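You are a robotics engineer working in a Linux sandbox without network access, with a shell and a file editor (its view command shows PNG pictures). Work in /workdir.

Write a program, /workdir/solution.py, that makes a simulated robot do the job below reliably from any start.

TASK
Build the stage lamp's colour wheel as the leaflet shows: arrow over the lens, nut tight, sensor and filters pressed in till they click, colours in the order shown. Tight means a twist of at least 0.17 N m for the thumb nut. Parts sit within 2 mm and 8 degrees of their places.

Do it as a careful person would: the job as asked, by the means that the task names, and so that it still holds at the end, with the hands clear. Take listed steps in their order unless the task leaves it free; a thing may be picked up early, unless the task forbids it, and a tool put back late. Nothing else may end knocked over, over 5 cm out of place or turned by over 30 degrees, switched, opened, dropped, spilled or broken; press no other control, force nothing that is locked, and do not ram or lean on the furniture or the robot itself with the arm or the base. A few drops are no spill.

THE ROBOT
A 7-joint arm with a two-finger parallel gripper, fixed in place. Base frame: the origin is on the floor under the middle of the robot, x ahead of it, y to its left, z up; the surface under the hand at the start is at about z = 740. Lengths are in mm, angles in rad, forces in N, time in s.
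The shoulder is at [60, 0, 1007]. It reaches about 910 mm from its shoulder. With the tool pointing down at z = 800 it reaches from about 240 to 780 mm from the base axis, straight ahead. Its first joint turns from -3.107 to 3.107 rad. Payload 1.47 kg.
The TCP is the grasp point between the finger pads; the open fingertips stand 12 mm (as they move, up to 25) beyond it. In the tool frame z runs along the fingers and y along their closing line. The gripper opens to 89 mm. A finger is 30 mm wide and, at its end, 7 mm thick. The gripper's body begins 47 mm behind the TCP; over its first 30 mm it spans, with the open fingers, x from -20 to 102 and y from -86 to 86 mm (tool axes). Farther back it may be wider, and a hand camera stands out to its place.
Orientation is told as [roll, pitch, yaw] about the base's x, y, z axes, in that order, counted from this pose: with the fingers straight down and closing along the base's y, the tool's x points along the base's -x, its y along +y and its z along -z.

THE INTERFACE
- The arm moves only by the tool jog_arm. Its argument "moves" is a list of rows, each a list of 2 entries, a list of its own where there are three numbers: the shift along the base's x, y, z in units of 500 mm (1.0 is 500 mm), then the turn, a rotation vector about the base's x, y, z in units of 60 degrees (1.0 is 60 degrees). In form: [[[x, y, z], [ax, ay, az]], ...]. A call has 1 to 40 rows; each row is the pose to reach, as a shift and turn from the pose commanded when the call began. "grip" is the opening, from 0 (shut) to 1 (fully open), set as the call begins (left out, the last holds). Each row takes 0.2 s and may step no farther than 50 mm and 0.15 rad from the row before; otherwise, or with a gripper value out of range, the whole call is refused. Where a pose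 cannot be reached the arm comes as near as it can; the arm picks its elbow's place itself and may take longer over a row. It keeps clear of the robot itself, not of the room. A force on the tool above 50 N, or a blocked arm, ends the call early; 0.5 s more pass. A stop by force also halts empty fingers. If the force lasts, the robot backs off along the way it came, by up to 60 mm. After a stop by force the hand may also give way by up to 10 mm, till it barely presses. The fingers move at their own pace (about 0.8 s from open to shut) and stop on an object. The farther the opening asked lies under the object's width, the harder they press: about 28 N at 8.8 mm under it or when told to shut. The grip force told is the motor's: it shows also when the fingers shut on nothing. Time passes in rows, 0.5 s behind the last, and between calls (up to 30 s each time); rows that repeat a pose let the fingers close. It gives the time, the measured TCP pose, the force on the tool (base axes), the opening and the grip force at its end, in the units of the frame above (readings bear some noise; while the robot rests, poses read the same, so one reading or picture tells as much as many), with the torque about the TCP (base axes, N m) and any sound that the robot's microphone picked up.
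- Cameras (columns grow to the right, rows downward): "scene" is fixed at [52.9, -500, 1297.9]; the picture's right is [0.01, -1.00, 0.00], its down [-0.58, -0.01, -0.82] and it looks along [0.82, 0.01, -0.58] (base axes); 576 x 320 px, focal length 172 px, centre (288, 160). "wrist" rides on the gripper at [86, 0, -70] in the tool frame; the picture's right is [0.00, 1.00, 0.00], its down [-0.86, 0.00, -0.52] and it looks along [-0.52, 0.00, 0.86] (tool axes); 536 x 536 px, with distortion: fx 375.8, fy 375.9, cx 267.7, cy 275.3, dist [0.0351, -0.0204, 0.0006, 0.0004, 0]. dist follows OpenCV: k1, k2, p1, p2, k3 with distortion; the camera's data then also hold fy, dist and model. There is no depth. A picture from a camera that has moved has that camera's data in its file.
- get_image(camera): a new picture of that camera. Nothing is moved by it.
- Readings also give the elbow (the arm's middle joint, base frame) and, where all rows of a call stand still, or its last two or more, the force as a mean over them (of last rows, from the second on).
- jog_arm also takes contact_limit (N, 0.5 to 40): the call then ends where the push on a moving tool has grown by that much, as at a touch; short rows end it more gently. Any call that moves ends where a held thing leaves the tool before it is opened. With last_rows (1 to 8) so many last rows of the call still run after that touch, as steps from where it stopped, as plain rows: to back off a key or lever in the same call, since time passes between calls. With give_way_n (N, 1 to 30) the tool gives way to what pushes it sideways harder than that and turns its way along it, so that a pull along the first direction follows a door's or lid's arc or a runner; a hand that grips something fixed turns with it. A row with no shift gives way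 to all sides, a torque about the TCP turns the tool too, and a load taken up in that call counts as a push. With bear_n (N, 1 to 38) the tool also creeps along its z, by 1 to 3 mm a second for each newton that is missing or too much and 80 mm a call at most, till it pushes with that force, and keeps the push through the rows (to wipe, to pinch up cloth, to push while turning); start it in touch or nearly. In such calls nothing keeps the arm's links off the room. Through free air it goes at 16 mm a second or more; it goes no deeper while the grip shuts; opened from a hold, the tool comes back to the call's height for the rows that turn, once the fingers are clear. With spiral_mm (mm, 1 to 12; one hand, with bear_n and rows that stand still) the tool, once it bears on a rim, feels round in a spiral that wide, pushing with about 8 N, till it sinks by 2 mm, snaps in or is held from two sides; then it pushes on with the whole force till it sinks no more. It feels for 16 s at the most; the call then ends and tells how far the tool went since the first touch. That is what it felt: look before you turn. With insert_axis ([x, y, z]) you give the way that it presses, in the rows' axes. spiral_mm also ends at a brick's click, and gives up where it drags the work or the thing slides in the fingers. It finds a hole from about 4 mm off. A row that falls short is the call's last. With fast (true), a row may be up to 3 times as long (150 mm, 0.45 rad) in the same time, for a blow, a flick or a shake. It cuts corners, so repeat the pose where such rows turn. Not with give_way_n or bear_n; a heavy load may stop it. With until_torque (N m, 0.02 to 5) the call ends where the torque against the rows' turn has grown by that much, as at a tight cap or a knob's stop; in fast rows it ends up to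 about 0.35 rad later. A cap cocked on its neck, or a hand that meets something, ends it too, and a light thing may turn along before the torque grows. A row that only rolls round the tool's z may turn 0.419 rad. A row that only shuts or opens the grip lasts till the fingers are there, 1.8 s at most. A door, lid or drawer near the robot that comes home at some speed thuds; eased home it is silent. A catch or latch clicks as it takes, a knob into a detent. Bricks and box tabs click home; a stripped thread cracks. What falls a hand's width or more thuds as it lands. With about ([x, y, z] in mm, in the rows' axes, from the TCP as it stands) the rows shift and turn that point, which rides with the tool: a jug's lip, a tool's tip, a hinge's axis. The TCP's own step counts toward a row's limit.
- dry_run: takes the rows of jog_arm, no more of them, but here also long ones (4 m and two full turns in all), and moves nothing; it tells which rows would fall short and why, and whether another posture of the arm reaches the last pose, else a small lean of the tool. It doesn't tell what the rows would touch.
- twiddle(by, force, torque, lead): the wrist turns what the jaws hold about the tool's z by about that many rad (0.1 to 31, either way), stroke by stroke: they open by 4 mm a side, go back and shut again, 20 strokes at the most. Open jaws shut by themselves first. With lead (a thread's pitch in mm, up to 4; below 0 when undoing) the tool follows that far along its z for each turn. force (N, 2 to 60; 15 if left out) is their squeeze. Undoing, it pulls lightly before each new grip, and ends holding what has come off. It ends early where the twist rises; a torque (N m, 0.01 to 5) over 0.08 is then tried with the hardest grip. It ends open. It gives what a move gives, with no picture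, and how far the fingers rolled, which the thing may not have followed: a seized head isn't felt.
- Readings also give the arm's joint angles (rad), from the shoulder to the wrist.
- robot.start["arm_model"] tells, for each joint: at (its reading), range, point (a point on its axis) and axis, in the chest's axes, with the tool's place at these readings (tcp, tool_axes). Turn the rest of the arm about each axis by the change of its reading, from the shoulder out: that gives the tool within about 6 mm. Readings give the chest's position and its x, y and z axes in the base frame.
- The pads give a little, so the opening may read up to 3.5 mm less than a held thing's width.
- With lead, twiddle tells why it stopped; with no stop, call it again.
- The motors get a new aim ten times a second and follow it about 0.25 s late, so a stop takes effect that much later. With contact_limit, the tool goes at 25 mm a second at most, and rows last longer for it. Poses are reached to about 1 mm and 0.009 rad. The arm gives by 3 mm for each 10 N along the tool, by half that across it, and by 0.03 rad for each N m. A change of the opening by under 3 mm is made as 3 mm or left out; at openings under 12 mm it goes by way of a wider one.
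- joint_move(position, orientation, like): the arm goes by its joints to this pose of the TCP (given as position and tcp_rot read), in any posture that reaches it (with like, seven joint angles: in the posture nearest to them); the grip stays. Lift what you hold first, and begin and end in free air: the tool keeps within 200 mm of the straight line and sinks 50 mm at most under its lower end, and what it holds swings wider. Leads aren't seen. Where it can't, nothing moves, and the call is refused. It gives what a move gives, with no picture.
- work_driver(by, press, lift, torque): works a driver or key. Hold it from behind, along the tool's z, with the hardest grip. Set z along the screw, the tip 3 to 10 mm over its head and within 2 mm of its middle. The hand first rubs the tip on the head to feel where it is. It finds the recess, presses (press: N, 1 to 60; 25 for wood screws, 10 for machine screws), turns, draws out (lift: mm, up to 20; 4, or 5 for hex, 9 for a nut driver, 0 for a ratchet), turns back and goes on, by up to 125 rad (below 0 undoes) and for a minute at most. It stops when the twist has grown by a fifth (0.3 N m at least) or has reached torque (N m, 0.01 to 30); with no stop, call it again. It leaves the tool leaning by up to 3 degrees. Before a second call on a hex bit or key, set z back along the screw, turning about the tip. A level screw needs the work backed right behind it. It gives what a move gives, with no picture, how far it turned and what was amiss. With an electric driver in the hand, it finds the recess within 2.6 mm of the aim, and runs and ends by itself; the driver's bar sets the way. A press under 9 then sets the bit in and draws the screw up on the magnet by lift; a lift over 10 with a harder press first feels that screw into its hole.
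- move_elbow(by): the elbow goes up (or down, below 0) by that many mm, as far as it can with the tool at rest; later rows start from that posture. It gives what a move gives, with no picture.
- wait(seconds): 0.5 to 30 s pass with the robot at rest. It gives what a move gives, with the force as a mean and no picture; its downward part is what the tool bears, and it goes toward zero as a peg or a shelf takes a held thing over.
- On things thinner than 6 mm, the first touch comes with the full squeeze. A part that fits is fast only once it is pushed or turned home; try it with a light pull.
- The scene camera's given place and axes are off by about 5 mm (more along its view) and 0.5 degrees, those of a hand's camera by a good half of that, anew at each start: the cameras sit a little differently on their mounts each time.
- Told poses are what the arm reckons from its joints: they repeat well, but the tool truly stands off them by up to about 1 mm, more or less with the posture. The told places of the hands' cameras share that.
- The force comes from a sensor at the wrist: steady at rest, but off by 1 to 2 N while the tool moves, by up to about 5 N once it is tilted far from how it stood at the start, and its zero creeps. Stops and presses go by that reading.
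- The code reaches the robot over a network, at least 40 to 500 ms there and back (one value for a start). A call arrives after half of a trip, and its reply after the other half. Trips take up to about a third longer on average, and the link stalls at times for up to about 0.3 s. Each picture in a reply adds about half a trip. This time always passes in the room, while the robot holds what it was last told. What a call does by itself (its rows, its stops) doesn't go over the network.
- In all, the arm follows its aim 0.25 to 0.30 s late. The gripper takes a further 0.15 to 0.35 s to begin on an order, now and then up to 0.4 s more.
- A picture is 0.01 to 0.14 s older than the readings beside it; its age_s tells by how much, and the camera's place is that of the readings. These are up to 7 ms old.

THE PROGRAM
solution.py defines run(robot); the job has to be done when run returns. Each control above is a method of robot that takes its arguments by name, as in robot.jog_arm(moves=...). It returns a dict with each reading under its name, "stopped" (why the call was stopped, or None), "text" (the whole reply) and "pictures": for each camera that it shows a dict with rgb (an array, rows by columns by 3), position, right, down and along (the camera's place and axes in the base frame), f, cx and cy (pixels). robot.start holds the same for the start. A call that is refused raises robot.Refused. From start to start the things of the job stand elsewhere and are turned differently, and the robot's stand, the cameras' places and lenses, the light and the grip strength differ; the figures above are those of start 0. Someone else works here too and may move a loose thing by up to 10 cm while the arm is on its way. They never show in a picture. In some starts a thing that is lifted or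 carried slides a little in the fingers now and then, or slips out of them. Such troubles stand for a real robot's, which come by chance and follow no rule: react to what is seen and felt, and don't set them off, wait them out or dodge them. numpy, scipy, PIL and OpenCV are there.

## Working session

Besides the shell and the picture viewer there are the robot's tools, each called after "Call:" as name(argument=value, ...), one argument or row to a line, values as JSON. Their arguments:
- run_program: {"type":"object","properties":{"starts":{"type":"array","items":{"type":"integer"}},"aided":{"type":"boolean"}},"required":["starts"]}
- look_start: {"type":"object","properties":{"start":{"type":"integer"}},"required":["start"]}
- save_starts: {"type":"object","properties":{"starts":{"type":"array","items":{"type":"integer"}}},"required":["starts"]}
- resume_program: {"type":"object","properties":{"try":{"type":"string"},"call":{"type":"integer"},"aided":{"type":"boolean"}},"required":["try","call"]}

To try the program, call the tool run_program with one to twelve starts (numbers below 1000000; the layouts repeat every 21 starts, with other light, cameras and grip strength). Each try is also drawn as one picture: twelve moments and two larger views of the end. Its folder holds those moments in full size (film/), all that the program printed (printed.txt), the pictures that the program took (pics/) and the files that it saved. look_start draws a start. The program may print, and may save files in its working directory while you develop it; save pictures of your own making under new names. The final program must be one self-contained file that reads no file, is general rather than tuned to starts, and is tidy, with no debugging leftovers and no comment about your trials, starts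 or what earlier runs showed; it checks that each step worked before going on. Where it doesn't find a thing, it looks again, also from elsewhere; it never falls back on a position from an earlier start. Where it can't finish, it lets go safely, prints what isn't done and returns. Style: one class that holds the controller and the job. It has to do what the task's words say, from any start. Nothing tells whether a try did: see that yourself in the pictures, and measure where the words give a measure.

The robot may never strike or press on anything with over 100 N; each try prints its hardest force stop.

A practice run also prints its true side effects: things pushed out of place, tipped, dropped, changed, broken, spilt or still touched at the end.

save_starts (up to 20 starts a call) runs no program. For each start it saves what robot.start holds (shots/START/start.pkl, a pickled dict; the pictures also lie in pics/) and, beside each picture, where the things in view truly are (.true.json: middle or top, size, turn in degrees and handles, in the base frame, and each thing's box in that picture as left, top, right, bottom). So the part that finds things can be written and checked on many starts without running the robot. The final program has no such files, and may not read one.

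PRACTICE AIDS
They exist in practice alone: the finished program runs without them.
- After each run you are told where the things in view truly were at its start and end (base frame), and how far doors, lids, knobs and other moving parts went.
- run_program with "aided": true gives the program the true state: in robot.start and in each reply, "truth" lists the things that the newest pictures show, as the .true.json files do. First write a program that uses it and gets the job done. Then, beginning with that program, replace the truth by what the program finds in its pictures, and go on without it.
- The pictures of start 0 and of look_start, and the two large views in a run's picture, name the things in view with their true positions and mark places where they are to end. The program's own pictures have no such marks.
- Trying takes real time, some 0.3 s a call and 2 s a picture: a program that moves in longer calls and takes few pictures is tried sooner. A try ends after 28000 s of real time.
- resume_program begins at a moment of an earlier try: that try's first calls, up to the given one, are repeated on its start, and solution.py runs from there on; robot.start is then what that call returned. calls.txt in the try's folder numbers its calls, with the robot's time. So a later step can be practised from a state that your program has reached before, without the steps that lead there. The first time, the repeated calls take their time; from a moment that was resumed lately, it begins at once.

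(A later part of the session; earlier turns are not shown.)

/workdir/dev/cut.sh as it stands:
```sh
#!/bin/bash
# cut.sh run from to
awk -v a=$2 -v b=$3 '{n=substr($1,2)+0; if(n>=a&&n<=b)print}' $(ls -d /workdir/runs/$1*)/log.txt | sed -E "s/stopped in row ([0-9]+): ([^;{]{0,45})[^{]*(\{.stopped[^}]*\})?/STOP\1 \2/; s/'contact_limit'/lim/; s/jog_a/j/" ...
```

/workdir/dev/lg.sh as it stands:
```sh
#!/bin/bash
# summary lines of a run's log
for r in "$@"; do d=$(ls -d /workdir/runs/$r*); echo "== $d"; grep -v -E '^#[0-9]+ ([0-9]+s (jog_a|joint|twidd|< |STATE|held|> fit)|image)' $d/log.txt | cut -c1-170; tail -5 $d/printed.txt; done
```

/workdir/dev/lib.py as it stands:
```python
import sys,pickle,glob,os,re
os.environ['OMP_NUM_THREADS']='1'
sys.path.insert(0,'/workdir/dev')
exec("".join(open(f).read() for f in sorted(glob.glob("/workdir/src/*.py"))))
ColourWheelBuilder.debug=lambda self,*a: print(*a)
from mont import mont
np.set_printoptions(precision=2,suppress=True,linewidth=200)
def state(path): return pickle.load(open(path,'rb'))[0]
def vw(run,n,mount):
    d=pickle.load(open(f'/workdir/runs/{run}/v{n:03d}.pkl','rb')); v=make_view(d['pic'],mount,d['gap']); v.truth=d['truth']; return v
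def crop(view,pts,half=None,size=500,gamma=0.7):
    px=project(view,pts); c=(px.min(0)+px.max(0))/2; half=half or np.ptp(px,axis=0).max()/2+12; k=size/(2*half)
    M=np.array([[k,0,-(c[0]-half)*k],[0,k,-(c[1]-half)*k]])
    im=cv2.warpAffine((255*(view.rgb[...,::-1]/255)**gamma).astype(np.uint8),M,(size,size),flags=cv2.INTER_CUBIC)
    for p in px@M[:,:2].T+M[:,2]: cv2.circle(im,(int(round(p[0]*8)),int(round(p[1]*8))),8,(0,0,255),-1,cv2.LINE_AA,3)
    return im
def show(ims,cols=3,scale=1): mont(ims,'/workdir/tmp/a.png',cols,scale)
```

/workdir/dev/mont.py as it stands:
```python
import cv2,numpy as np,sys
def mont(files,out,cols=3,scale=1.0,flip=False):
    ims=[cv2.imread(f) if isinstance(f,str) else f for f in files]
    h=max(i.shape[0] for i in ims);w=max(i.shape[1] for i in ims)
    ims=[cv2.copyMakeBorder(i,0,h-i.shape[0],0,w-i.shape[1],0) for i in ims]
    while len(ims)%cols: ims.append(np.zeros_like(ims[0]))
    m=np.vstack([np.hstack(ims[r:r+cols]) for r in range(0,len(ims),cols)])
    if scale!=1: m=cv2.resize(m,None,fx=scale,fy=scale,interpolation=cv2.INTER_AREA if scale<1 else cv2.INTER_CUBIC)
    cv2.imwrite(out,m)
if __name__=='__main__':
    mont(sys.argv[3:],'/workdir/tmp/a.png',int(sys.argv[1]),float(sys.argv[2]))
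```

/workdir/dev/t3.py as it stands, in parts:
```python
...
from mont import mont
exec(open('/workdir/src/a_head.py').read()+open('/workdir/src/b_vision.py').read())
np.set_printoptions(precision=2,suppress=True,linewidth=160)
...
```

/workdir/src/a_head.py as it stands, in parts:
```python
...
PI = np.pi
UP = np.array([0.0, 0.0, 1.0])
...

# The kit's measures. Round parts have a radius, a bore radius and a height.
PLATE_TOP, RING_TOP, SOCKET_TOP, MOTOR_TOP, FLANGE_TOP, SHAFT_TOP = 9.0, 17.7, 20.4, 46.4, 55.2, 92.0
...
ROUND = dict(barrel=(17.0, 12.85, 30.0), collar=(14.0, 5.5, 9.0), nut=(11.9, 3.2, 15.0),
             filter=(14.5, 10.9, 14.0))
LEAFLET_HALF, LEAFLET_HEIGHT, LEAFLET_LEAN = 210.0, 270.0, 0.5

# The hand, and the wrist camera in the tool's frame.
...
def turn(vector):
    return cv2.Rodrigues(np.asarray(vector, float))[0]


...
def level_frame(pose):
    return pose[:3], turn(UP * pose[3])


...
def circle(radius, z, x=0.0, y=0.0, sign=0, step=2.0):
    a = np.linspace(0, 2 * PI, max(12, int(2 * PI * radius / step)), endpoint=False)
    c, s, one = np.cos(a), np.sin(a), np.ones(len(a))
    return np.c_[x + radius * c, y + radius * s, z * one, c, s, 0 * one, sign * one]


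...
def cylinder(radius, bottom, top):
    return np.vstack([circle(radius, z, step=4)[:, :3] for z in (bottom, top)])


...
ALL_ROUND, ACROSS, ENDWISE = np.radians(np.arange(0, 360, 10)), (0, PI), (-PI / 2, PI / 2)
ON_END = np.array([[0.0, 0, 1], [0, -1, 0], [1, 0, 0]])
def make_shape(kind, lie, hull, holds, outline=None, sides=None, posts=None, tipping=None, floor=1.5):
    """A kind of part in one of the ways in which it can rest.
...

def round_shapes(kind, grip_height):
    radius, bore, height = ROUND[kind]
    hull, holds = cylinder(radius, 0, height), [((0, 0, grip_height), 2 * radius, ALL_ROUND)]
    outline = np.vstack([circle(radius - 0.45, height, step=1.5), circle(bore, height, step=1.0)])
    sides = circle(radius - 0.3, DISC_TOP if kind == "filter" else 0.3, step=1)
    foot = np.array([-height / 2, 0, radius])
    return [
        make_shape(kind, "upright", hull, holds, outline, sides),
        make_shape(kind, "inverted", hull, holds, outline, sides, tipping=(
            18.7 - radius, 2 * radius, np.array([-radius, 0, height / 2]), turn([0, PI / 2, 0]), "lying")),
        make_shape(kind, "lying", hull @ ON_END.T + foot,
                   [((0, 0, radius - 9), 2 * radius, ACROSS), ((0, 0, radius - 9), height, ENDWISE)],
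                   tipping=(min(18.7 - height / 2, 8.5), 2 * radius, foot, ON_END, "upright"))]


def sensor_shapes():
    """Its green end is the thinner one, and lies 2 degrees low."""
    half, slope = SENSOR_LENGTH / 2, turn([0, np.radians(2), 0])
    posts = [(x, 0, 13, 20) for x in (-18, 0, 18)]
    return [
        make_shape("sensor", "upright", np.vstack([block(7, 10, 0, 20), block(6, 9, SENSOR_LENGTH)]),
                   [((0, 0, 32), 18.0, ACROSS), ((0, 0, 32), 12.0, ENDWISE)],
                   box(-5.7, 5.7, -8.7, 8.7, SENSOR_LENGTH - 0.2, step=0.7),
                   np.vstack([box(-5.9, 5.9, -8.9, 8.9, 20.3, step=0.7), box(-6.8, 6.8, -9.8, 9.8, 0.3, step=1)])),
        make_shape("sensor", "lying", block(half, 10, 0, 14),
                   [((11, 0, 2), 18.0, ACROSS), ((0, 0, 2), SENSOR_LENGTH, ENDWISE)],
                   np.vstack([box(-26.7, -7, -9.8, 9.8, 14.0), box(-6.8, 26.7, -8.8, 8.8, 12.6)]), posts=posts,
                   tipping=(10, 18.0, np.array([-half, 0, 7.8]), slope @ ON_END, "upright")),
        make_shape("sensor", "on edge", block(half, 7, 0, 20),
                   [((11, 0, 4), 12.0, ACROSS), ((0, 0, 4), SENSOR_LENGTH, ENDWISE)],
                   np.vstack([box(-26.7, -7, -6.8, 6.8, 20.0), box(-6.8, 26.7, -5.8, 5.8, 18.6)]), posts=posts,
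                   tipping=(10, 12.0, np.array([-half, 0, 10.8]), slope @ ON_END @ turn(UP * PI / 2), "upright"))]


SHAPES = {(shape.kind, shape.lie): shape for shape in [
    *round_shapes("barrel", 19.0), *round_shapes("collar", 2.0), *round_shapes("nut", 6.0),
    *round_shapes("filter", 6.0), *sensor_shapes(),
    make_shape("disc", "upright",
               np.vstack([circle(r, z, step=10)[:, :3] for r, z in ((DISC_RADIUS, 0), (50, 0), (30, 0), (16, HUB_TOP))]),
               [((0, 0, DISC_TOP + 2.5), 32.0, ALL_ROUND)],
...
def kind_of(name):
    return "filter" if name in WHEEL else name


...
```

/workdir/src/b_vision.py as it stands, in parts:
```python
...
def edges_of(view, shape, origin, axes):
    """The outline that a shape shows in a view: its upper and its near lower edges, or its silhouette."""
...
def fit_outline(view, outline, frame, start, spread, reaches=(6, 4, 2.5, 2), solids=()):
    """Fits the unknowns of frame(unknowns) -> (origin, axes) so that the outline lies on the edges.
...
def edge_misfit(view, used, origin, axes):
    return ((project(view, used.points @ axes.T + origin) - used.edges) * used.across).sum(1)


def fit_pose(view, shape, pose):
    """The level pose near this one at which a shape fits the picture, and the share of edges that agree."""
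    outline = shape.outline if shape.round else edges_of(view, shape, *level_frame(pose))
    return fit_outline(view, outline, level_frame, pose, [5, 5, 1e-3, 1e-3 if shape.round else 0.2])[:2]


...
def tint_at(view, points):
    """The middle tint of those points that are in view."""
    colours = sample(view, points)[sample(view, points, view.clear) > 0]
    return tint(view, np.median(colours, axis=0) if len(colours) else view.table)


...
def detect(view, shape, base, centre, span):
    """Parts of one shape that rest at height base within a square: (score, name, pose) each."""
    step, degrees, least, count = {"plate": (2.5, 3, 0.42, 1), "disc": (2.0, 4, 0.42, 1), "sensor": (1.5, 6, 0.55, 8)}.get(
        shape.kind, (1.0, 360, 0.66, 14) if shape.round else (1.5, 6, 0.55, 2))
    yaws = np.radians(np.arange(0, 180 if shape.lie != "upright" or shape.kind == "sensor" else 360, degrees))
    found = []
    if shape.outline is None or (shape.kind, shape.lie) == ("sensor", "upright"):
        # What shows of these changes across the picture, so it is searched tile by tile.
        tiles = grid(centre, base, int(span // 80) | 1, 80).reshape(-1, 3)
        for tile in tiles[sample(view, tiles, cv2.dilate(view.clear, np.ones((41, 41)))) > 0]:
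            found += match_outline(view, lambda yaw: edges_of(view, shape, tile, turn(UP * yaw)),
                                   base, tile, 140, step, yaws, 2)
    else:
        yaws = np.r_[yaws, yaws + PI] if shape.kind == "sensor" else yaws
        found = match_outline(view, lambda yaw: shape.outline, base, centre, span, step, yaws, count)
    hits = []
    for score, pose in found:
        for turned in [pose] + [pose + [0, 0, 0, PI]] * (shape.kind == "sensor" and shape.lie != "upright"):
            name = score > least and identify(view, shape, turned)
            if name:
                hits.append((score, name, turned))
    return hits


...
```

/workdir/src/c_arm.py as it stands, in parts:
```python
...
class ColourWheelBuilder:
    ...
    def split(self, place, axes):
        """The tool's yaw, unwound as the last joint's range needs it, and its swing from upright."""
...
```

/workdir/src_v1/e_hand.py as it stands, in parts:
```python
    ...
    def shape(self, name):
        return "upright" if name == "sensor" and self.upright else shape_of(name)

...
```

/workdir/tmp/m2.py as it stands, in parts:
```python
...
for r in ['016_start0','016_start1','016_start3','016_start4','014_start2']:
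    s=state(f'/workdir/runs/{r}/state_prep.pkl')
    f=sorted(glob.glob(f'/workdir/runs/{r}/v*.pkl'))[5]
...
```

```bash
            if not hits:
                return False
            pose, _, view.used = fit_outline(view, PLATE_MARKS, level_frame, hits[0][2], [20, 20, 8, 0.3],
                                             (8, 6, 4, 3), [MOTOR_BODY])
            views.append(view)
            poses.append(pose)

        def misfit(values):
            for view in views:
                set_mount(view, values[4:])
            return np.concatenate([edge_misfit(view, view.used, *level_frame(values)) for view in views])

        values = prior = np.r_[np.mean(poses, axis=0)[:2], self.table, poses[0][3], np.zeros(6)]
        spread = np.array([20, 20, 0.01, 0.3, 1, 1, 2, 1.5, 1.5, 1.5])
        for scale in (3.0, 1.0, 0.5):
            values = solve(misfit, values, prior, spread, scale)
            misfit(values)
            shares = []
            for view in views:
                _, share, view.used = fit_outline(view, PLATE_MARKS, level_frame, values[:4], np.full(4, 1e-6),
                                                  (2 + scale,), [MOTOR_BODY])
                shares.append(share)
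        values = solve(misfit, values, prior, spread, 0.5)
        self.debug("calibrate", values, shares)
        if min(shares) < 0.55:
            return False
        self.poses["plate"], self.mount = values[:4], values[4:]
        return True

    def free_spots(self, radius, near):
        """Places within easy reach with bare table all round, the nearest to a place first."""
        points = grid(MAP_CENTRE, self.table, MAP_SIZE, MAP_STEP)
        room = cv2.distanceTransform(self.bare.astype(np.uint8), cv2.DIST_L2, 5) * MAP_STEP
        spots = [p for p in points[::5, ::5][room[::5, ::5] > radius]
                 if 400 < apart(p, self.shoulder) < 620 and -0.8 < self.azimuth(p) < 1.1]
        footprint = np.vstack([circle(r, 0, step=8)[:, :3] for r in np.linspace(0, radius, 5)])
        for spot in sorted(spots, key=lambda p: apart(p, near)):
            if self.clearance(footprint + spot) > 0:
                yield spot

    def feel_table(self):
        """Touches a bare place to learn the table's height."""
        spot = next(self.free_spots(45, self.poses["plate"]), None)
        if spot is None:
            return
        self.travel(spot + UP * 45, tool(self.azimuth(spot) + PI), gap=30)
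        if not self.move(spot + UP * 10, step=2, contact_limit=2):
            height = self.place[2] - tip_length(self.gap)
            if abs(height - self.table) < 12:
                self.table = height
                for pose in self.poses.values():
                    pose[2] = height
        self.rise(25)

    def prepare(self, attempt):
        """Surveys the table, feels its height and checks the camera against the plate."""
        views = self.survey() + (self.survey(WIDE_SURVEY) if attempt else [])
        if "plate" not in self.take_in(views, [PLATE, *LAID_OUT]):
            raise Mishap("the motor plate is not in sight")
        self.bare, self.leaflet = map_table(views, self.table)
        self.feel_table()
        if not self.calibrate(12 * attempt):
            raise Mishap("the views of the motor plate do not agree")
        for view in views:
            set_mount(view, self.mount)
            mask_fingers(view)
        self.take_in(views)
        self.bare, self.leaflet = map_table(views, self.table)

    def support(self, spot):
        """The height on which a part at this spot would rest."""
        if "disc" in self.fitted and apart(spot, self.poses["disc"]) < DISC_RADIUS:
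            return self.poses["disc"][2] + DISC_TOP
        return self.table + PLATE_TOP * (plate_distance(np.r_[spot[:2], 0], self.poses["plate"]) < 0)

    def spot_stray(self, name, views):
        """Notes a part that has tumbled, or has come to rest on the plate, the wheel or its seat."""
        shapes = [shape for shape in SHAPES.values() if shape.kind == kind_of(name) and shape.lie != "inverted"]
        seat, found = self.seat(name), []
        for base in {self.table, self.table + PLATE_TOP, self.support(self.poses["plate"])}:
            found += [(score, pose, shape) for score, seen, pose, shape in self.sightings(views, shapes, base)
                      if seen == name and base in (self.table, self.support(pose))
                      and self.clearance(carry(shape.hull * 0.8 + UP * 3, pose), without=name) > 0]
        for view in views:
            found += [(score + 1, pose, shapes[0]) for score, seen, pose in detect(view, shapes[0], seat[2], seat, 200)
                      if seen == name and apart(pose, seat) < 6]
        self.debug("stray", name, [(round(s, 2), p.round(1), sh.lie) for s, p, sh in sorted(found, key=lambda f: -f[0])[:4]])
        if found:
            _, self.poses[name], self.shapes[name] = max(found, key=lambda f: f[0])
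        return bool(found)

    def search(self, name):
        """Looks for a part: over the place where it was last, then over more and more of the table."""
        last = self.poses.pop(name, self.poses["plate"])
        for look in (lambda: [self.look_over(last)], self.survey, lambda: self.survey(WIDE_SURVEY)):
            views = look()
            if name in self.take_in(views) or self.spot_stray(name, views):
                return
        raise Mishap(f"the {name} is nowhere in sight")
E
cat > src/e_hand.py <<'E'

    # ------------------------------------------------------------ taking and setting down

    def choose_grip(self, name, grips):
        """The roomiest, most upright grip that the arm can reach, or None."""
        rated = []
        for grip in grips:
            place, axes = grip_pose(self.poses[name], grip)
            twist = self.twist(place, axes)
            if twist > (0.2 if grip.lean == TIPPING_LEAN else 0.9 if grip.lean else 2.5):
                continue
            for spare in (8.0, 4.0):
                room = self.hand_clearance(place, axes, grip.width + 2 * spare, without=name)
                merit = min(room, 6) + 0.4 * spare - twist * (0.7 + 6 * grip.lean) - 8 * bool(grip.lean) - 5 * grip.lean
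                if room > 0.5:
                    rated.append((merit, grip.width + 2 * spare, grip, place, axes))
        for _, opening, grip, place, axes in sorted(rated, key=lambda r: -r[0]):
            if self.reaches(place, axes):
                grip.opening = opening
                return grip
        return None

    def locate(self, name, view):
        """Measures a loose part's pose in a close view."""
        shape, expected = self.shapes[name], self.poses[name]
        span = 260 if shape in LAID_OUT else 80
        hits = [hit for hit in detect(view, shape, expected[2], expected, span) if hit[1] == name]
        if not hits:
            raise Mishap(f"the {name} is not where it was")
        pose = max(hits, key=lambda hit: hit[0])[2]
        if shape is DISC:
            pose = find_arrow(view, pose)
        elif shape.round:
            pose[3] = expected[3]
        elif shape is not SHAPES["sensor", "lying"] and abs(wrap(pose[3] - expected[3])) > PI / 2:
            pose[3] += PI
        pose, share = fit_pose(view, shape, pose)
        self.debug("locate", name, shape.lie, pose, share)
        if share < 0.4:
            raise Mishap(f"the {name} does not look as it should")
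        self.poses[name] = pose

    def grasp(self, name, grips):
        """Closes the fingers on a part by one of these grips; tells whether any of them could be used."""
        for _ in range(6):
            grip, expected, shape = self.choose_grip(name, grips), self.poses[name], self.shapes[name]
            if grip is None:
                return False
            place, axes = grip_pose(expected, grip)
            self.travel(hover(place, axes), axes, gap=grip.opening)
            self.locate(name, self.look())
            pose = self.poses[name]
            if apart(pose, expected) < 6 and abs(wrap(pose[3] - expected[3])) < 0.2:
                break
        else:
            raise Mishap(f"the {name} does not stay in one place")
        place, axes = grip_pose(pose, grip)
        above = place + UP * (shape.top - grip.point[2] + 6)
        self.move(above, axes)
        self.settle(above)
        if not self.move(place, step=4, contact_limit=5):
            raise Mishap(f"something is in the way at the {name}")
        self.set_gap(grip.width - 10)
        if abs(self.gap - grip.width + 1) > 3.5:
            raise Mishap(f"the fingers missed the {name}")
        origin, own_axes = level_frame(pose)
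        self.held = SimpleNamespace(name=name, origin=(origin - self.place) @ self.axes * [1, 0, 1],
                                    axes=self.axes.T @ own_axes, hull=shape.hull, grip=grip, gap=self.gap)
        return True

    def tool_for(self, pose):
        """The tool's place and axes that bring the held part to a pose."""
        origin, own_axes = level_frame(pose)
        axes = own_axes @ self.held.axes.T
        return origin - axes @ self.held.origin, axes

    def release(self, spare=8.0):
        self.held = None
        self.set_gap(self.gap + 2 * spare)

    def find_room(self, yaw=None, then=None):
        """A pose on bare table for the held part, turned by yaw from the arm's line or as suits the wrist.

        The hand must have room to put it there, and then to take it by another grip.
        """
        if yaw is None:
            closing_line = self.held.axes[1]
            yaw = -PI / 2 - np.arctan2(closing_line[1], closing_line[0])
        size = np.abs(self.held.hull[:, :2]).max()
        for spot in self.free_spots(max(size + 20, 45), self.place):
            pose = np.r_[spot, self.azimuth(spot) + yaw]
            poses = [self.tool_for(pose)] + ([grip_pose(pose, then)] if then else [])
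            if all(self.hand_clearance(*p, self.gap + 20) > 15 and self.reaches(*p) for p in poses):
                return pose
        raise Mishap(f"there is no room for the {self.held.name}")

    def set_down(self, pose):
        """Lowers the held part onto the table and lets go."""
        name, (place, axes) = self.held.name, self.tool_for(pose)
        self.travel(place + UP * 20, axes)
        self.move(place - UP * 6, step=2, contact_limit=3)
        self.debug("set down", self.place - place)
        self.poses[name] = pose
        self.release()
        self.move(hover(self.aim[0], axes))

    def bring_near(self, name):
        """Moves a part to a free place on the table where it can be taken from straight above."""
        if not self.grasp(name, grips_on(self.shapes[name], LEANS)):
            raise Mishap(f"the {name} cannot be reached")
        if self.poses[name][2] > self.table + 1 and not self.rise(12, step=3, contact_limit=4):
            self.release()
            raise Mishap(f"the {name} is stuck")
        self.set_down(self.find_room())

    def tip_up(self, name):
        """Takes a part one step on towards standing: within reach, in line with the arm, or a quarter turn up."""
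        shape, pose = self.shapes[name], self.poses[name]
        x, width, origin, axes, lie = shape.tipping
        tipping = make_grip((x, 0, shape.floor), width, 0.0, TIPPING_LEAN)
        if shape.round:
            pose[3] = self.azimuth(pose) + PI
        if pose[2] < self.table + 1 and self.grasp(name, [tipping]):
            held, self.shapes[name] = self.held, SHAPES[shape.kind, lie]
            held.origin, held.axes = held.origin + held.axes @ origin, held.axes @ axes
            held.hull = self.shapes[name].hull
            self.set_down(self.find_room())
        elif self.grasp(name, [grip for grip in grips_on(shape) if abs(wrap(grip.yaw)) < 2]):
            self.set_down(self.find_room(PI, tipping))
        else:
            self.bring_near(name)
E
cat > src/f_job.py <<'E'

    # ------------------------------------------------------------ the job

    def seat(self, name):
        """The pose in which a part is home."""
        if name in WHEEL:
            return np.r_[carry(HOLES[name], self.poses["disc"]), 0.0]
        plate = self.poses["plate"]
        point = dict(barrel=(0, LENS_Y, PLATE_TOP), sensor=(SOCKET_X, 0, PLATE_TOP), disc=(0, 0, FLANGE_TOP),
                     collar=(0, 0, FLANGE_TOP + HUB_TOP), nut=(0, 0, FLANGE_TOP + HUB_TOP + ROUND["collar"][2]))[name]
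        return np.r_[carry(point, plate), plate[3]]
E
cat > dev/devtail.py <<'E'


# ======================= development only =======================
import pickle, time, os
np.set_printoptions(precision=2, suppress=True, linewidth=200, legacy='1.25')
NAMES={'lens barrel':'barrel','clamp collar':'collar','thumb nut':'nut','motor plate':'plate','wheel disc':'disc','wheel sensor':'sensor'}
class Spy:
    def __init__(s,r,n=0): s.r=r; s.n=n; s.start=r.start; s.T={}; s.t=0; s.log=open('log.txt','w'); s.Refused=r.Refused
    def __getattr__(s,k):
        f=getattr(s.r,k)
        def g(**kw):
            o=f(**kw); s.n+=1
            for x in o.get('truth') or []: s.T[NAMES.get(x['name'],x['name'].split()[0])]=x
            if k=='get_image':
                pickle.dump(dict(pic=o['pictures'][kw['camera']],gap=s.gap,truth=o.get('truth')),open('v%03d.pkl'%s.n,'wb')); print('#%d image'%s.n,file=s.log)
            elif k!='dry_run':
                s.t=o['clock']; s.gap=o['finger_gap']
                known={'stopped','text','clock','position','tcp_rot','contact_force','mean force','moment','finger_gap','grasp_force','joint angles','elbow',"joints allow a turn about the tool's z of",'chest position','chest axes','truth','pictures'}
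                extra={a:b for a,b in o.items() if a not in known}
                lines=[l for l in o['text'].split('\n') if l.split(':')[0] not in known and l.split(':')[0] not in extra and l!=o['stopped']]
                opt={a:(round(b,2) if isinstance(b,float) else b) for a,b in kw.items() if a not in('moves','position','orientation','like')}
                print('#%d %.0fs %s%s %s p%s r%s F%s gap %s/%s q%s %s %s %s'%(s.n,s.t,k[:5],len(kw.get('moves',[])) or '',opt or '',o['position'],o['tcp_rot'],o['contact_force'],o['finger_gap'],o['grasp_force'],np.round(o['joint angles'],1),(o['stopped'] or '')[:130],extra or '',lines or ''),file=s.log)
            s.log.flush()
            return o
        return g
def say(b,*a):
    print('#%d %.0fs'%(b.robot.n,b.robot.t),*a,file=b.robot.log); b.robot.log.flush()
def save(b,tag):
    d={k:v for k,v in b.__dict__.items() if k not in('robot','reply')}; d['shapes']={k:(v.kind,v.lie) for k,v in b.shapes.items()}
    pickle.dump((d,b.robot.n),open(f'state_{tag}.pkl','wb')); say(b,'STATE',tag)
def restore(robot,path):
    st,n=pickle.load(open(path,'rb')); b=ColourWheelBuilder.__new__(ColourWheelBuilder); b.__dict__.update(st); b.shapes={k:SHAPES[v] for k,v in b.shapes.items()}; b.robot=Spy(robot,n); b.robot.gap=b.gap; return b
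def start(robot):
    r=Spy(robot); r.gap=88.8; return ColourWheelBuilder(r)
def trace(*names):
    for name in names:
        def mk(f,name):
            def g(self,*a,**k):
                say(self,'>',name,*[x for x in a if isinstance(x,(str,int,float))]); return f(self,*a,**k)
            return g
        setattr(ColourWheelBuilder,name,mk(getattr(ColourWheelBuilder,name),name))
ColourWheelBuilder.debug=lambda self,*a: say(self,*a)
def _after(name,tag):
    f=getattr(ColourWheelBuilder,name,None)
    def g(self,*a): r=f(self,*a); save(self,tag(*a)); return r
    setattr(ColourWheelBuilder,name,g)
_after('prepare',lambda *a:'prep'); _after('fit',lambda n,*a:n)
E
cat > dev/x1.py <<'E'
trace('bring_near','set_down','tip_up')
def shots(b,name,tag):
    p=b.poses[name]; az=b.azimuth(p)
    for yaw,lean in ((0,0.6),(0,0.0),(1.57,0.0)):
        axes=tool(az+PI+yaw,lean); b.travel(p[:3]+UP*50-axes[:,2]*45,axes,gap=50); b.look(); say(b,'SHOT',name,tag,b.robot.T.get(name))
def run(robot):
    b=start(robot); b.prepare(0)
    for name in ('barrel','green','nut','collar'):
        try:
            kind=kind_of(name)
            b.shapes[name]=SHAPES[kind,'inverted']
            for _ in range(4):
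                b.tip_up(name)
                if b.shapes[name].lie=='lying': break
            shots(b,name,'lying')
            for _ in range(4):
                b.tip_up(name)
                if b.shapes[name].lie=='upright': break
            shots(b,name,'inverted')
        except Mishap as m:
            say(b,'MISHAP',m); b.release(); b.rise(60)
E
sed -i 's/^cd \/workdir; cat src\/\*.py > solution.py/cd \/workdir; if [ -n "$1" ]; then cat src\/*.py; else cat src\/*.py | grep -v "self.debug("; fi > solution.py/' mk.sh; ./mk.sh dev/x1.py; cat > tmp/e.py <<'E'
exec(open('/workdir/dev/lib.py').read())
for d in sorted(glob.glob('/workdir/runs/01[467]*')):
    r=os.path.basename(d); s=state(d+'/state_prep.pkl')
    V=[vw(r,int(f[-7:-4]),s['mount']) for f in sorted(glob.glob(d+'/v*.pkl'))[:4]]
    b=ColourWheelBuilder.__new__(ColourWheelBuilder); b.poses={}; b.shapes={}; b.fitted=[]; b.table=s['table']
    b.take_in(V,[PLATE,*LAID_OUT]); mid,nrm,half=map_table(V,740)[1]
    print(r,mid,half,s['leaflet'][0],len(b.poses),{n:round(apart(p,s['parts'][n])) for n,p in b.poses.items() if n not in s['parts'] or apart(p,s['parts'][n])>3})
E
sed -i 's/^exec(.*/exec("".join(open(f).read() for f in sorted(glob.glob("\/workdir\/src\/*.py"))))\nColourWheelBuilder.debug=lambda self,*a: print(*a)/' dev/lib.py; time python3 tmp/e.py
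```

```text
014_start2 [769.91  74.1 ] 220.0 [774.5  74. ] 14 {}
016_start0 [822.5 118. ] 220.0 [822.5 116. ] 14 {}
016_start1 [816.5  18. ] 216.0 [816.5  15.5] 14 {}
016_start3 [812.37 100.13] 218.0 [812.37 100.13] 14 {}
016_start4 [804.7 111.3] 222.0 [804.65 112.02] 14 {}
017_start10 [777.49 185.69] 220.0 [882.5 154. ] 14 {}
017_start11 [917.07  82.11] 252.0 [919.97  76.06] 14 {'plate': 4}
017_start12 [818.65 116.09] 218.0 [822.5 114. ] 14 {}
017_start5 [767.05 254.08] 220.0 [767.05 254.08] 14 {}
017_start6 [790.88  78.17] 220.0 [794.01  79.96] 13 {}
017_start7 [765.55 168.11] 218.0 [765.79 161.82] 14 {}
017_start8 [816.5 166. ] 220.0 [822.5 166. ] 14 {}
017_start9 [778.49  50.09] 220.0 [781.46  48.04] 14 {}
real	2m13.243s
user	2m7.393s
sys	0m9.118s
```

Call:
run_program(
  starts=[7],
  aided=true,
)

```text
start 7: the program ran to its end; ended at 386 s after 201 calls; force stops 0; side effects: none; picture: runs/018_start7/film.png
truly, at the start (base frame, mm): motor plate middle [545.0, 187.0, 786.0], turned -90.0 degrees; lens barrel middle [427.0, 5.0, 755.0], turned -74.0 degrees; wheel disc middle [765.0, 478.0, 749.0], turned 168.0 degrees; clamp collar middle [580.0, 12.0, 744.0], turned 151.0 degrees; wheel sensor middle [682.0, -85.0, 747.0], turned -41.0 degrees; thumb nut middle [697.0, 183.0, 747.0], turned -8.0 degrees; red filter middle [429.0, 234.0, 747.0], turned 62.0 degrees; orange filter middle [603.0, 417.0, 747.0], turned -178.0 degrees; yellow filter middle [456.0, 322.0, 747.0], turned 49.0 degrees; green filter middle [540.0, 510.0, 747.0], turned 128.0 degrees; teal filter middle [283.0, 388.0, 747.0], turned -112.0 degrees; blue filter middle [426.0, 129.0, 747.0], turned 151.0 degrees; purple filter middle [509.0, -6.0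, 747.0], turned 103.0 degrees; pink filter middle [671.0, 259.0, 747.0], turned 158.0 degrees
truly, at the end (base frame, mm):
```

```bash
cd /workdir && dev/lg.sh 018 | sed -E "s/'name': '[a-z ]*', //; s/'size': [^]]*], //; s/'foot_top_z.*//" | cut -c1-140; cat > tmp/v.py <<'E'
exec(open('/workdir/dev/lib.py').read())
r='018_start7'; s=state(f'/workdir/runs/{r}/state_prep.pkl'); ims=[]
for l in open(f'/workdir/runs/{r}/log.txt'):
    if 'SHOT' in l:
        n=int(l.split()[0][1:]); T=eval(l[l.index('{'):]); v=vw(r,n,s['mount'])
        im=crop(v,np.array([T['centre']]*2),half=55,size=200,gamma=0.8); cv2.putText(im,str(n),(3,15),0,0.5,(0,255,255),1); ims.append(im)
show(ims,6,1)
E
python3 tmp/v.py
```

```text
== /workdir/runs/018_start7
#26 57s calibrate [535.24 200.77 740.28   4.71   0.24   3.51  -4.59  -1.15   3.35  -2.9 ] [0.9151785714285714, 0.9676113360323887, 0.8502024
#26 57s > tip_up barrel
#29 74s locate barrel inverted [427.49   5.69 740.28   3.16] 0.8791946308724832
#32 79s > set_down
#35 86s set down [ 0.02 -0.12  0.1 ]
#37 89s > tip_up barrel
#40 92s locate barrel inverted [529.58 -80.36 740.28   2.97] 0.8590604026845637
#43 98s > set_down
#47 107s set down [ 0.29  0.19 -0.43]
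#51 113s SHOT barrel lying {'centre': [510.0, -100.0, 756.0], 'yaw': -102.0, 'tilt': 90, 
#54 116s SHOT barrel lying {'centre': [510.0, -100.0, 756.0], 'yaw': -102.0, 'tilt': 90, 
#56 120s SHOT barrel lying {'centre': [510.0, -100.0, 756.0], 'yaw': -102.0, 'tilt': 90, 
#56 120s > tip_up barrel
#58 124s locate barrel lying [ 511.36 -100.    740.28    2.92] 0.7875
#61 131s > set_down
#64 136s set down [ 0.29 -0.28 -0.2 ]
#66 139s > tip_up barrel
#69 143s locate barrel lying [ 528.63 -100.13  740.28    2.94] 0.6625
#74 152s > set_down
#78 161s set down [0.57 0.47 0.21]
#82 167s SHOT barrel inverted {'centre': [510.0, -100.0, 755.0], 'yaw': -118.0, 'tilt': 180, 
#85 170s SHOT barrel inverted {'centre': [510.0, -100.0, 755.0], 'yaw': -118.0, 'tilt': 180, 
#87 174s SHOT barrel inverted {'centre': [510.0, -100.0, 755.0], 'yaw': -118.0, 'tilt': 180, 
#87 174s > tip_up green
#90 180s locate green inverted [539.87 509.44 740.28   3.96] 0.873015873015873
#95 188s > set_down
#99 198s set down [-0.51  0.23  0.31]
#103 205s SHOT green lying {'centre': [390.0, 380.0, 755.0], 'yaw': 139.0, 'tilt': 90, 
#106 208s SHOT green lying {'centre': [390.0, 380.0, 755.0], 'yaw': 139.0, 'tilt': 90, 
#108 212s SHOT green lying {'centre': [390.0, 380.0, 755.0], 'yaw': 139.0, 'tilt': 90, 
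#108 212s > tip_up green
#110 217s locate green lying [389.58 379.03 740.28   3.99] 0.775
#113 224s > set_down
#117 233s set down [-0.15  0.31  1.2 ]
#121 239s SHOT green inverted {'centre': [370.0, 360.0, 747.0], 'yaw': 149.0, 'tilt': 179, 
#124 242s SHOT green inverted {'centre': [370.0, 360.0, 747.0], 'yaw': 149.0, 'tilt': 179, 
#126 246s SHOT green inverted {'centre': [370.0, 360.0, 747.0], 'yaw': 149.0, 'tilt': 179, 
#126 246s > tip_up nut
#129 253s locate nut inverted [696.58 183.23 740.28   3.42] 1.0
#133 261s > set_down
#136 270s set down [-0.26  0.55  1.74]
#141 277s SHOT nut lying {'centre': [697.0, 183.0, 747.0], 'yaw': -8.0, 'tilt': 0, 
#144 280s SHOT nut lying {'centre': [697.0, 183.0, 747.0], 'yaw': -8.0, 'tilt': 0, 
#146 284s SHOT nut lying {'centre': [697.0, 183.0, 747.0], 'yaw': -8.0, 'tilt': 0, 
#146 284s > tip_up nut
#148 288s locate nut lying [374.81 281.75 740.28   3.9 ] 0.8125
#151 294s > set_down
#154 301s set down [-0.1   0.48 -0.9 ]
#156 304s > tip_up nut
#159 308s locate nut lying [426.01 396.33 740.28   3.98] 0.6875
#163 314s MISHAP the fingers missed the nut
#165 317s > tip_up collar
#167 321s locate collar inverted [579.49  12.51 740.28   3.17] 0.7555555555555555
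#171 328s > set_down
#174 337s set down [ 0.49 -0.28  0.52]
#178 343s SHOT collar lying {'centre': [580.0, 12.0, 744.0], 'yaw': 151.0, 'tilt': 0, 
#181 347s SHOT collar lying {'centre': [580.0, 12.0, 744.0], 'yaw': 151.0, 'tilt': 0, 
#183 351s SHOT collar lying {'centre': [580.0, 12.0, 744.0], 'yaw': 151.0, 'tilt': 0, 
#183 351s > tip_up collar
#185 356s locate collar lying [ 530.03 -157.56  740.28    2.82] 1.0
#188 362s > set_down
#192 371s set down [ 0.18 -0.36  2.47]
#196 377s SHOT collar inverted {'centre': [580.0, 12.0, 744.0], 'yaw': 151.0, 'tilt': 0, 
#199 381s SHOT collar inverted {'centre': [580.0, 12.0, 744.0], 'yaw': 151.0, 'tilt': 0, 
#201 385s SHOT collar inverted {'centre': [580.0, 12.0, 744.0], 'yaw': 151.0, 'tilt': 0, 
```

View /workdir/tmp/a.png

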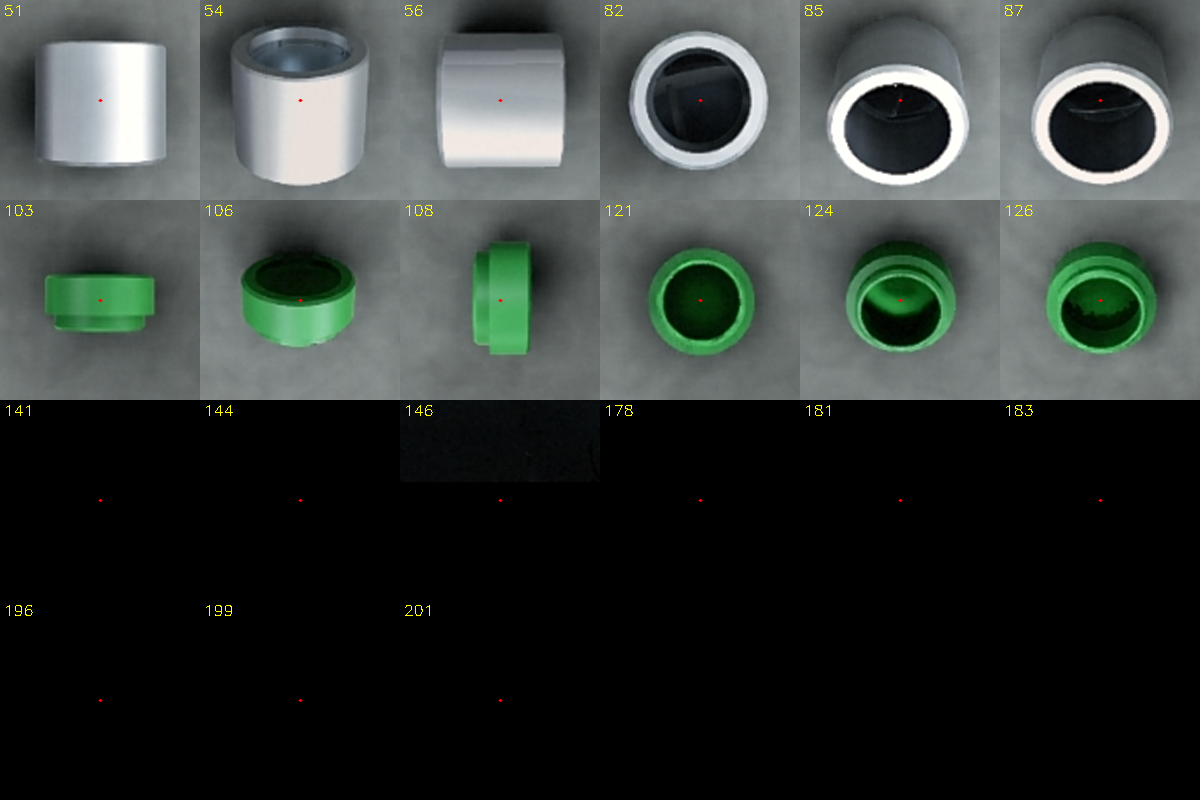

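```bash
cd /workdir && dev/cut.sh 018 156 165 150; cat > tmp/v.py <<'E'
exec(open('/workdir/dev/lib.py').read())
r='018_start7'; s=state(f'/workdir/runs/{r}/state_prep.pkl'); ims=[]
for n in (129,141,144,146,148,159,167,178,181,183,196,199):
    v=vw(r,n,s['mount']); im=cv2.resize(np.ascontiguousarray(v.rgb[215:375,188:348,::-1]),(200,200),interpolation=cv2.INTER_CUBIC)
    cv2.putText(im,str(n),(3,15),0,0.5,(0,255,255),1); ims.append(im)
show(ims,6,1)
E
python3 tmp/v.py
```

```text
#156 304s j2  p[429.2, 401.1, 838.3] r[0.0, 0.0, -2.321] F[0.6, 0.3, 0.1] gap 39.2/0.1 q[ 0.5  0.4  0.4  1.9 -0.2  0.9  0.1]   
#156 304s > tip_up nut
#157 307s j8 {'grip': 0.45} p[390.9, 357.1, 822.1] r[-0.009, 0.958, -2.319] F[0.0, 0.6, -0.6] gap 39.2/0.0 q[ 1.2  0.5 -0.5  2.7 -0.2 -1.   0.3]   
#158 308s j1  p[389.6, 357.4, 819.8] r[-0.007, 0.958, -2.319] F[0.2, 0.6, -0.7] gap 39.2/0.0 q[ 1.2  0.5 -0.5  2.7 -0.1 -1.   0.3]   
#159 image
#159 308s locate nut lying [426.01 396.33 740.28   3.98] 0.6875
#160 309s j1  p[411.0, 380.9, 797.1] r[-0.007, 0.958, -2.309] F[0.4, 0.9, -0.6] gap 39.2/0.1 q[ 1.2  0.6 -0.4  2.6 -0.2 -1.   0.3]   
#161 310s j1  p[411.5, 379.7, 797.1] r[-0.007, 0.958, -2.311] F[0.2, 0.5, -0.7] gap 39.2/0.0 q[ 1.2  0.6 -0.4  2.6 -0.2 -1.   0.3]   
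#162 313s j8 {lim: 5} p[410.7, 378.8, 768.4] r[-0.007, 0.958, -2.311] F[0.1, 0.8, -0.8] gap 39.2/0.2 q[ 1.2  0.8 -0.4  2.5 -0.1 -1.1  0.3]   
#163 314s j1 {'grip': 0.16} p[410.7, 378.8, 768.8] r[-0.007, 0.958, -2.311] F[0.1, 0.2, -0.4] gap 14.4/0.2 q[ 1.2  0.8 -0.4  2.5 -0.1 -1.1  0.3]   
#163 314s MISHAP the fingers missed the nut
#164 316s j1 {'grip': 0.35} p[410.7, 378.8, 768.7] r[-0.007, 0.958, -2.311] F[0.2, 0.6, -0.8] gap 31.2/0.0 q[ 1.2  0.8 -0.4  2.5 -0.1 -1.1  0.3]   
#165 317s j2  p[410.6, 379.5, 827.5] r[-0.007, 0.957, -2.311] F[0.3, 0.8, -1.0] gap 31.2/0.0 q[ 1.2  0.5 -0.5  2.6 -0.2 -0.9  0.3]   
#165 317s > tip_up collar
```

View /workdir/tmp/a.png

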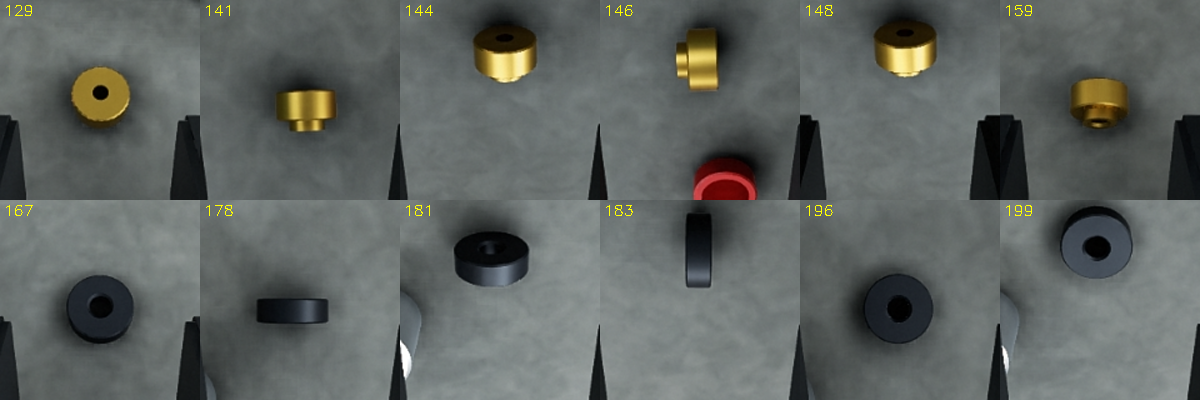

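```bash
cd /workdir && cat > tmp/v.py <<'E'
exec(open('/workdir/dev/lib.py').read())
ims=[]; 
def wall(v,p):
    cam=v.place-p[:3]; a=np.arctan2(-cam[1],-cam[0])+np.linspace(-0.6,0.6,9)
    return [round(float(tint_at(v,np.c_[12.85*np.cos(a),12.85*np.sin(a),np.full(9,30-d)]+p[:3])[2]),2) for d in (1.5,2.5,3.5,5,8,12)]
for d in sorted(glob.glob('/workdir/runs/01[467]*')):
    r=os.path.basename(d); s=state(d+'/state_prep.pkl')
    for l in open(d+'/log.txt'):
        if 'locate barrel' in l:
            n=int(l.split()[0][1:]); p=np.array([float(x) for x in l[l.index('[')+1:l.index(']')].split()]); v=vw(r,n,s['mount'])
            ims.append(crop(v,np.array([p[:3]+UP*28]*2),half=50,size=150,gamma=0.8)); print(r,wall(v,p)); break
r='018_start7'; s=state(f'/workdir/runs/{r}/state_prep.pkl')
for n in (85,87):
    v=vw(r,n,s['mount']); p,sh=fit_pose(v,SHAPES['barrel','upright'],np.array([510,-100,740.3,0.])); print(p,sh,wall(v,p)); ims.append(crop(v,np.array([p[:3]+UP*28]*2),half=50,size=150,gamma=0.8))
show(ims,8,1)
E
python3 tmp/v.py
```

```text
014_start2 [0.2, 0.15, 0.19, 0.18, 0.11, 0.46]
016_start0 [0.59, 0.32, 0.18, 0.14, 0.58, 0.84]
016_start1 [0.54, 0.25, 0.18, 0.24, 0.51, 0.73]
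016_start3 [0.33, 0.19, 0.2, 0.18, 0.32, 1.07]
016_start4 [0.28, 0.19, 0.19, 0.18, 0.25, 1.27]
017_start10 [0.27, 0.19, 0.22, 0.22, 0.19, 0.58]
017_start11 [0.36, 0.17, 0.16, 0.16, 0.48, 1.05]
017_start12 [0.49, 0.23, 0.18, 0.24, 0.55, 0.89]
017_start5 [0.38, 0.22, 0.23, 0.28, 0.8, 0.41]
017_start6 [0.63, 0.32, 0.23, 0.24, 0.28, 0.77]
017_start7 [0.22, 0.15, 0.19, 0.18, 0.26, 0.45]
017_start8 [0.3, 0.26, 0.26, 0.26, 0.33, 0.45]
017_start9 [0.52, 0.28, 0.19, 0.2, 0.54, 0.89]
[510.44 -99.52 740.3   -0.  ] 0.7785234899328859 [0.22, 0.23, 0.22, 0.21, 0.18, 0.15]
[510.65 -99.39 740.3    0.  ] 0.7718120805369127 [0.16, 0.13, 0.13, 0.13, 0.12, 0.11]
```

View /workdir/tmp/a.png

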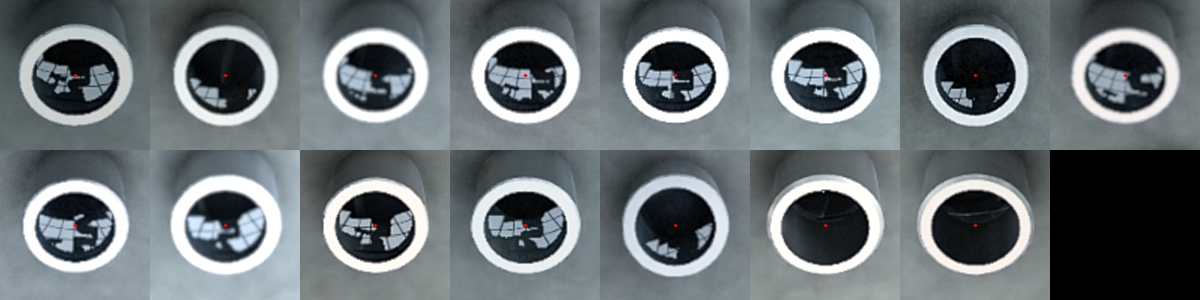

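```bash
cd /workdir && python3 - <<'E'
p='src/a_head.py'; s=open(p).read()
s=s.replace("""             filter=(14.5, 10.9, 14.0))
""","""             filter=(14.5, 10.9, 14.0))
FEET = dict(barrel=(15.7, 1.3), collar=(13.6, 0.4), nut=(7.0, 4.5), filter=(12.6, 4.0))
""").replace("Round parts have a radius, a bore radius and a height.","Round parts have a radius, a bore radius and a height, and a narrower foot.")
a=s.index('def round_shapes'); b=s.index('def sensor_shapes')
s=s[:a]+'''def round_shapes(kind, grip_height):
    (radius, bore, height), (foot, foot_height) = ROUND[kind], FEET[kind]
    hull = np.vstack([cylinder(foot, 0, foot_height), cylinder(radius, foot_height, height)])
    hole, underside = circle(bore, height, step=1.0), np.array([-height / 2, 0, radius])
    return [
        make_shape(kind, "upright", hull, [((0, 0, grip_height), 2 * radius, ALL_ROUND)],
                   np.vstack([circle(radius - 0.45, height, step=1.5), hole]), circle(radius - 0.3, foot_height, step=1)),
        make_shape(kind, "inverted", hull * [1, 1, -1] + UP * height, [((0, 0, 3), 2 * radius, ALL_ROUND)],
                   np.vstack([circle(foot, height, step=1.5), circle(radius - 0.2, height - foot_height, step=3), hole]),
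                   tipping=(2, 2 * radius, np.array([-radius, 0, height / 2]), turn([0, PI / 2, 0]), "lying")),
        make_shape(kind, "lying", hull @ ON_END.T + underside,
                   [((0, 0, radius - 9), 2 * radius, ACROSS), ((0, 0, radius - 9), height, ENDWISE)],
                   tipping=(min(18.7 - height / 2, 8.5), 2 * radius, underside, ON_END, "upright"))]


'''+s[b:]
open(p,'w').write(s)
p='src/b_vision.py'; s=open(p).read()
s=s.replace('''    yaws = np.radians(np.arange(0, 180 if shape.lie != "upright" or shape.kind == "sensor" else 360, degrees))
''','''    yaws = np.radians(np.arange(0, 360, degrees))
''').replace('''        yaws = np.r_[yaws, yaws + PI] if shape.kind == "sensor" else yaws
''','')
open(p,'w').write(s)
E
cat > tmp/v.py <<'E'
exec(open('/workdir/dev/lib.py').read())
def qual(v,shape,p):
    o=shape.outline if shape.round else edges_of(v,shape,*level_frame(p))
    p,share,used=fit_outline(v,o,level_frame,p,[5,5,1e-3,1e-3 if shape.round else 0.2])
    e=edge_misfit(v,used,*level_frame(p)); return np.exp(-0.5*(e/0.6)**2).sum()/len(o)
res={}
for d in sorted(glob.glob('/workdir/runs/01[467]*')):
    r=os.path.basename(d); s=state(d+'/state_prep.pkl')
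    for l in open(d+'/log.txt'):
        if ' locate ' in l and kind_of(l.split()[3]) in ('barrel','nut','filter'):
            k=kind_of(l.split()[3]); n=int(l.split()[0][1:]); p=np.array([float(x) for x in l[l.index('[')+1:l.index(']')].split()]); v=vw(r,n,s['mount'])
            res.setdefault(k,[]).append([qual(v,SHAPES[k,'upright'],p),qual(v,SHAPES[k,'inverted'],p)])
for k,a in res.items(): a=np.array(a); print(k,len(a),np.percentile(a[:,0],[0,50]),np.percentile(a[:,1],[50,100]),np.sort(a[:,0]-a[:,1])[:6])
r='018_start7'; s=state(f'/workdir/runs/{r}/state_prep.pkl')
for k,p,ns in (('barrel',[510,-100],(82,85,87)),('filter',[370,360],(121,124,126))):
    for n in ns:
        v=vw(r,n,s['mount']); p4=np.r_[p,740.3,0]; print(k,n,[round(qual(v,SHAPES[k,l],p4),2) for l in('upright','inverted')],[[(round(h[0],2),h[1]) for h in detect(v,SHAPES[k,l],740.3,p4,100)] for l in('upright','inverted')])
for k,p,ns in (('barrel',[510,-100],(51,54,56,58)),('filter',[390,380],(103,106,108,110)),('nut',[374,281],(141,144,146,148)),('collar',[530,-157],(178,181,183,185))):
    for n in ns:
        v=vw(r,n,s['mount']); sh=SHAPES[k,'lying']; h=max(detect(v,sh,740.3,np.r_[p,740],80),key=lambda h:h[0],default=None)
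        print(k,n,h and (round(h[0],2),h[1],h[2],[round(qual(v,sh,h[2]+[0,0,0,a]),2) for a in (0,PI)]))
E
python3 tmp/v.py
```

```text
barrel 20 [0.4  0.82] [0.54 0.6 ] [0.08 0.17 0.21 0.21 0.22 0.23]
nut 14 [0.61 0.93] [0.3  0.37] [0.45 0.56 0.56 0.56 0.57 0.57]
filter 85 [0.51 0.78] [0.43 0.51] [0.08 0.15 0.16 0.18 0.2  0.2 ]
barrel 82 [np.float64(0.58), np.float64(0.69)] [[(np.float64(0.99), 'barrel')], [(np.float64(0.98), 'barrel')]]
barrel 85 [np.float64(0.61), np.float64(0.73)] [[(np.float64(0.99), 'barrel')], [(np.float64(0.97), 'barrel')]]
barrel 87 [np.float64(0.63), np.float64(0.79)] [[(np.float64(0.99), 'barrel')], [(np.float64(0.98), 'barrel')]]
filter 121 [np.float64(0.45), np.float64(0.33)] [[(np.float64(0.93), 'green')], [(np.float64(0.9), 'green')]]
filter 124 [np.float64(0.4), np.float64(0.48)] [[(np.float64(0.89), 'green')], [(np.float64(0.85), 'green')]]
filter 126 [np.float64(0.4), np.float64(0.44)] [[(np.float64(0.93), 'green')], [(np.float64(0.88), 'green')]]
barrel 51 (np.float64(0.86), 'barrel', array([ 508.5 , -101.5 ,  740.3 ,    1.36]), [np.float64(0.42), np.float64(0.45)])
barrel 54 (np.float64(0.77), 'barrel', array([ 510.  , -100.  ,  740.3 ,    2.83]), [np.float64(0.69), np.float64(0.66)])
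barrel 56 (np.float64(0.88), 'barrel', array([ 510.  , -100.  ,  740.3 ,    6.07]), [np.float64(0.87), np.float64(0.85)])
barrel 58 (np.float64(0.74), 'barrel', array([ 510.  , -100.  ,  740.3 ,    2.93]), [np.float64(0.71), np.float64(0.74)])
filter 103 (np.float64(0.9), 'green', array([388.5 , 380.  , 740.3 ,   0.84]), [np.float64(0.63), np.float64(0.54)])
filter 106 (np.float64(0.88), 'green', array([390.  , 380.  , 740.3 ,   0.94]), [np.float64(0.53), np.float64(0.5)])
filter 108 (np.float64(0.87), 'green', array([390.  , 380.  , 740.3 ,   0.84]), [np.float64(0.49), np.float64(0.45)])
filter 110 (np.float64(0.89), 'green', array([390.  , 378.5 , 740.3 ,   0.84]), [np.float64(0.57), np.float64(0.59)])
nut 141 (np.float64(0.78), 'nut', array([371.  , 278.  , 740.3 ,   0.73]), [np.float64(0.71), np.float64(0.56)])
nut 144 (np.float64(0.89), 'nut', array([374.  , 281.  , 740.3 ,   3.87]), [np.float64(0.68), np.float64(0.83)])
nut 146 (np.float64(0.73), 'nut', array([371.  , 279.5 , 740.3 ,   0.84]), [np.float64(0.66), np.float64(0.53)])
nut 148 (np.float64(0.89), 'nut', array([371.  , 278.  , 740.3 ,   0.73]), [np.float64(0.79), np.float64(0.27)])
collar 178 (np.float64(0.69), 'collar', array([ 530.  , -157.  ,  740.3 ,    5.97]), [np.float64(0.85), np.float64(0.86)])
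collar 181 (np.float64(0.86), 'collar', array([ 530.  , -157.  ,  740.3 ,    5.97]), [np.float64(0.81), np.float64(0.77)])
collar 183 (np.float64(0.85), 'collar', array([ 506. , -100. ,  740.3,    4.5]), [np.float64(0.16), np.float64(0.17)])
collar 185 (np.float64(0.93), 'collar', array([ 530.  , -158.5 ,  740.3 ,    5.97]), [np.float64(0.9), np.float64(0.92)])
```

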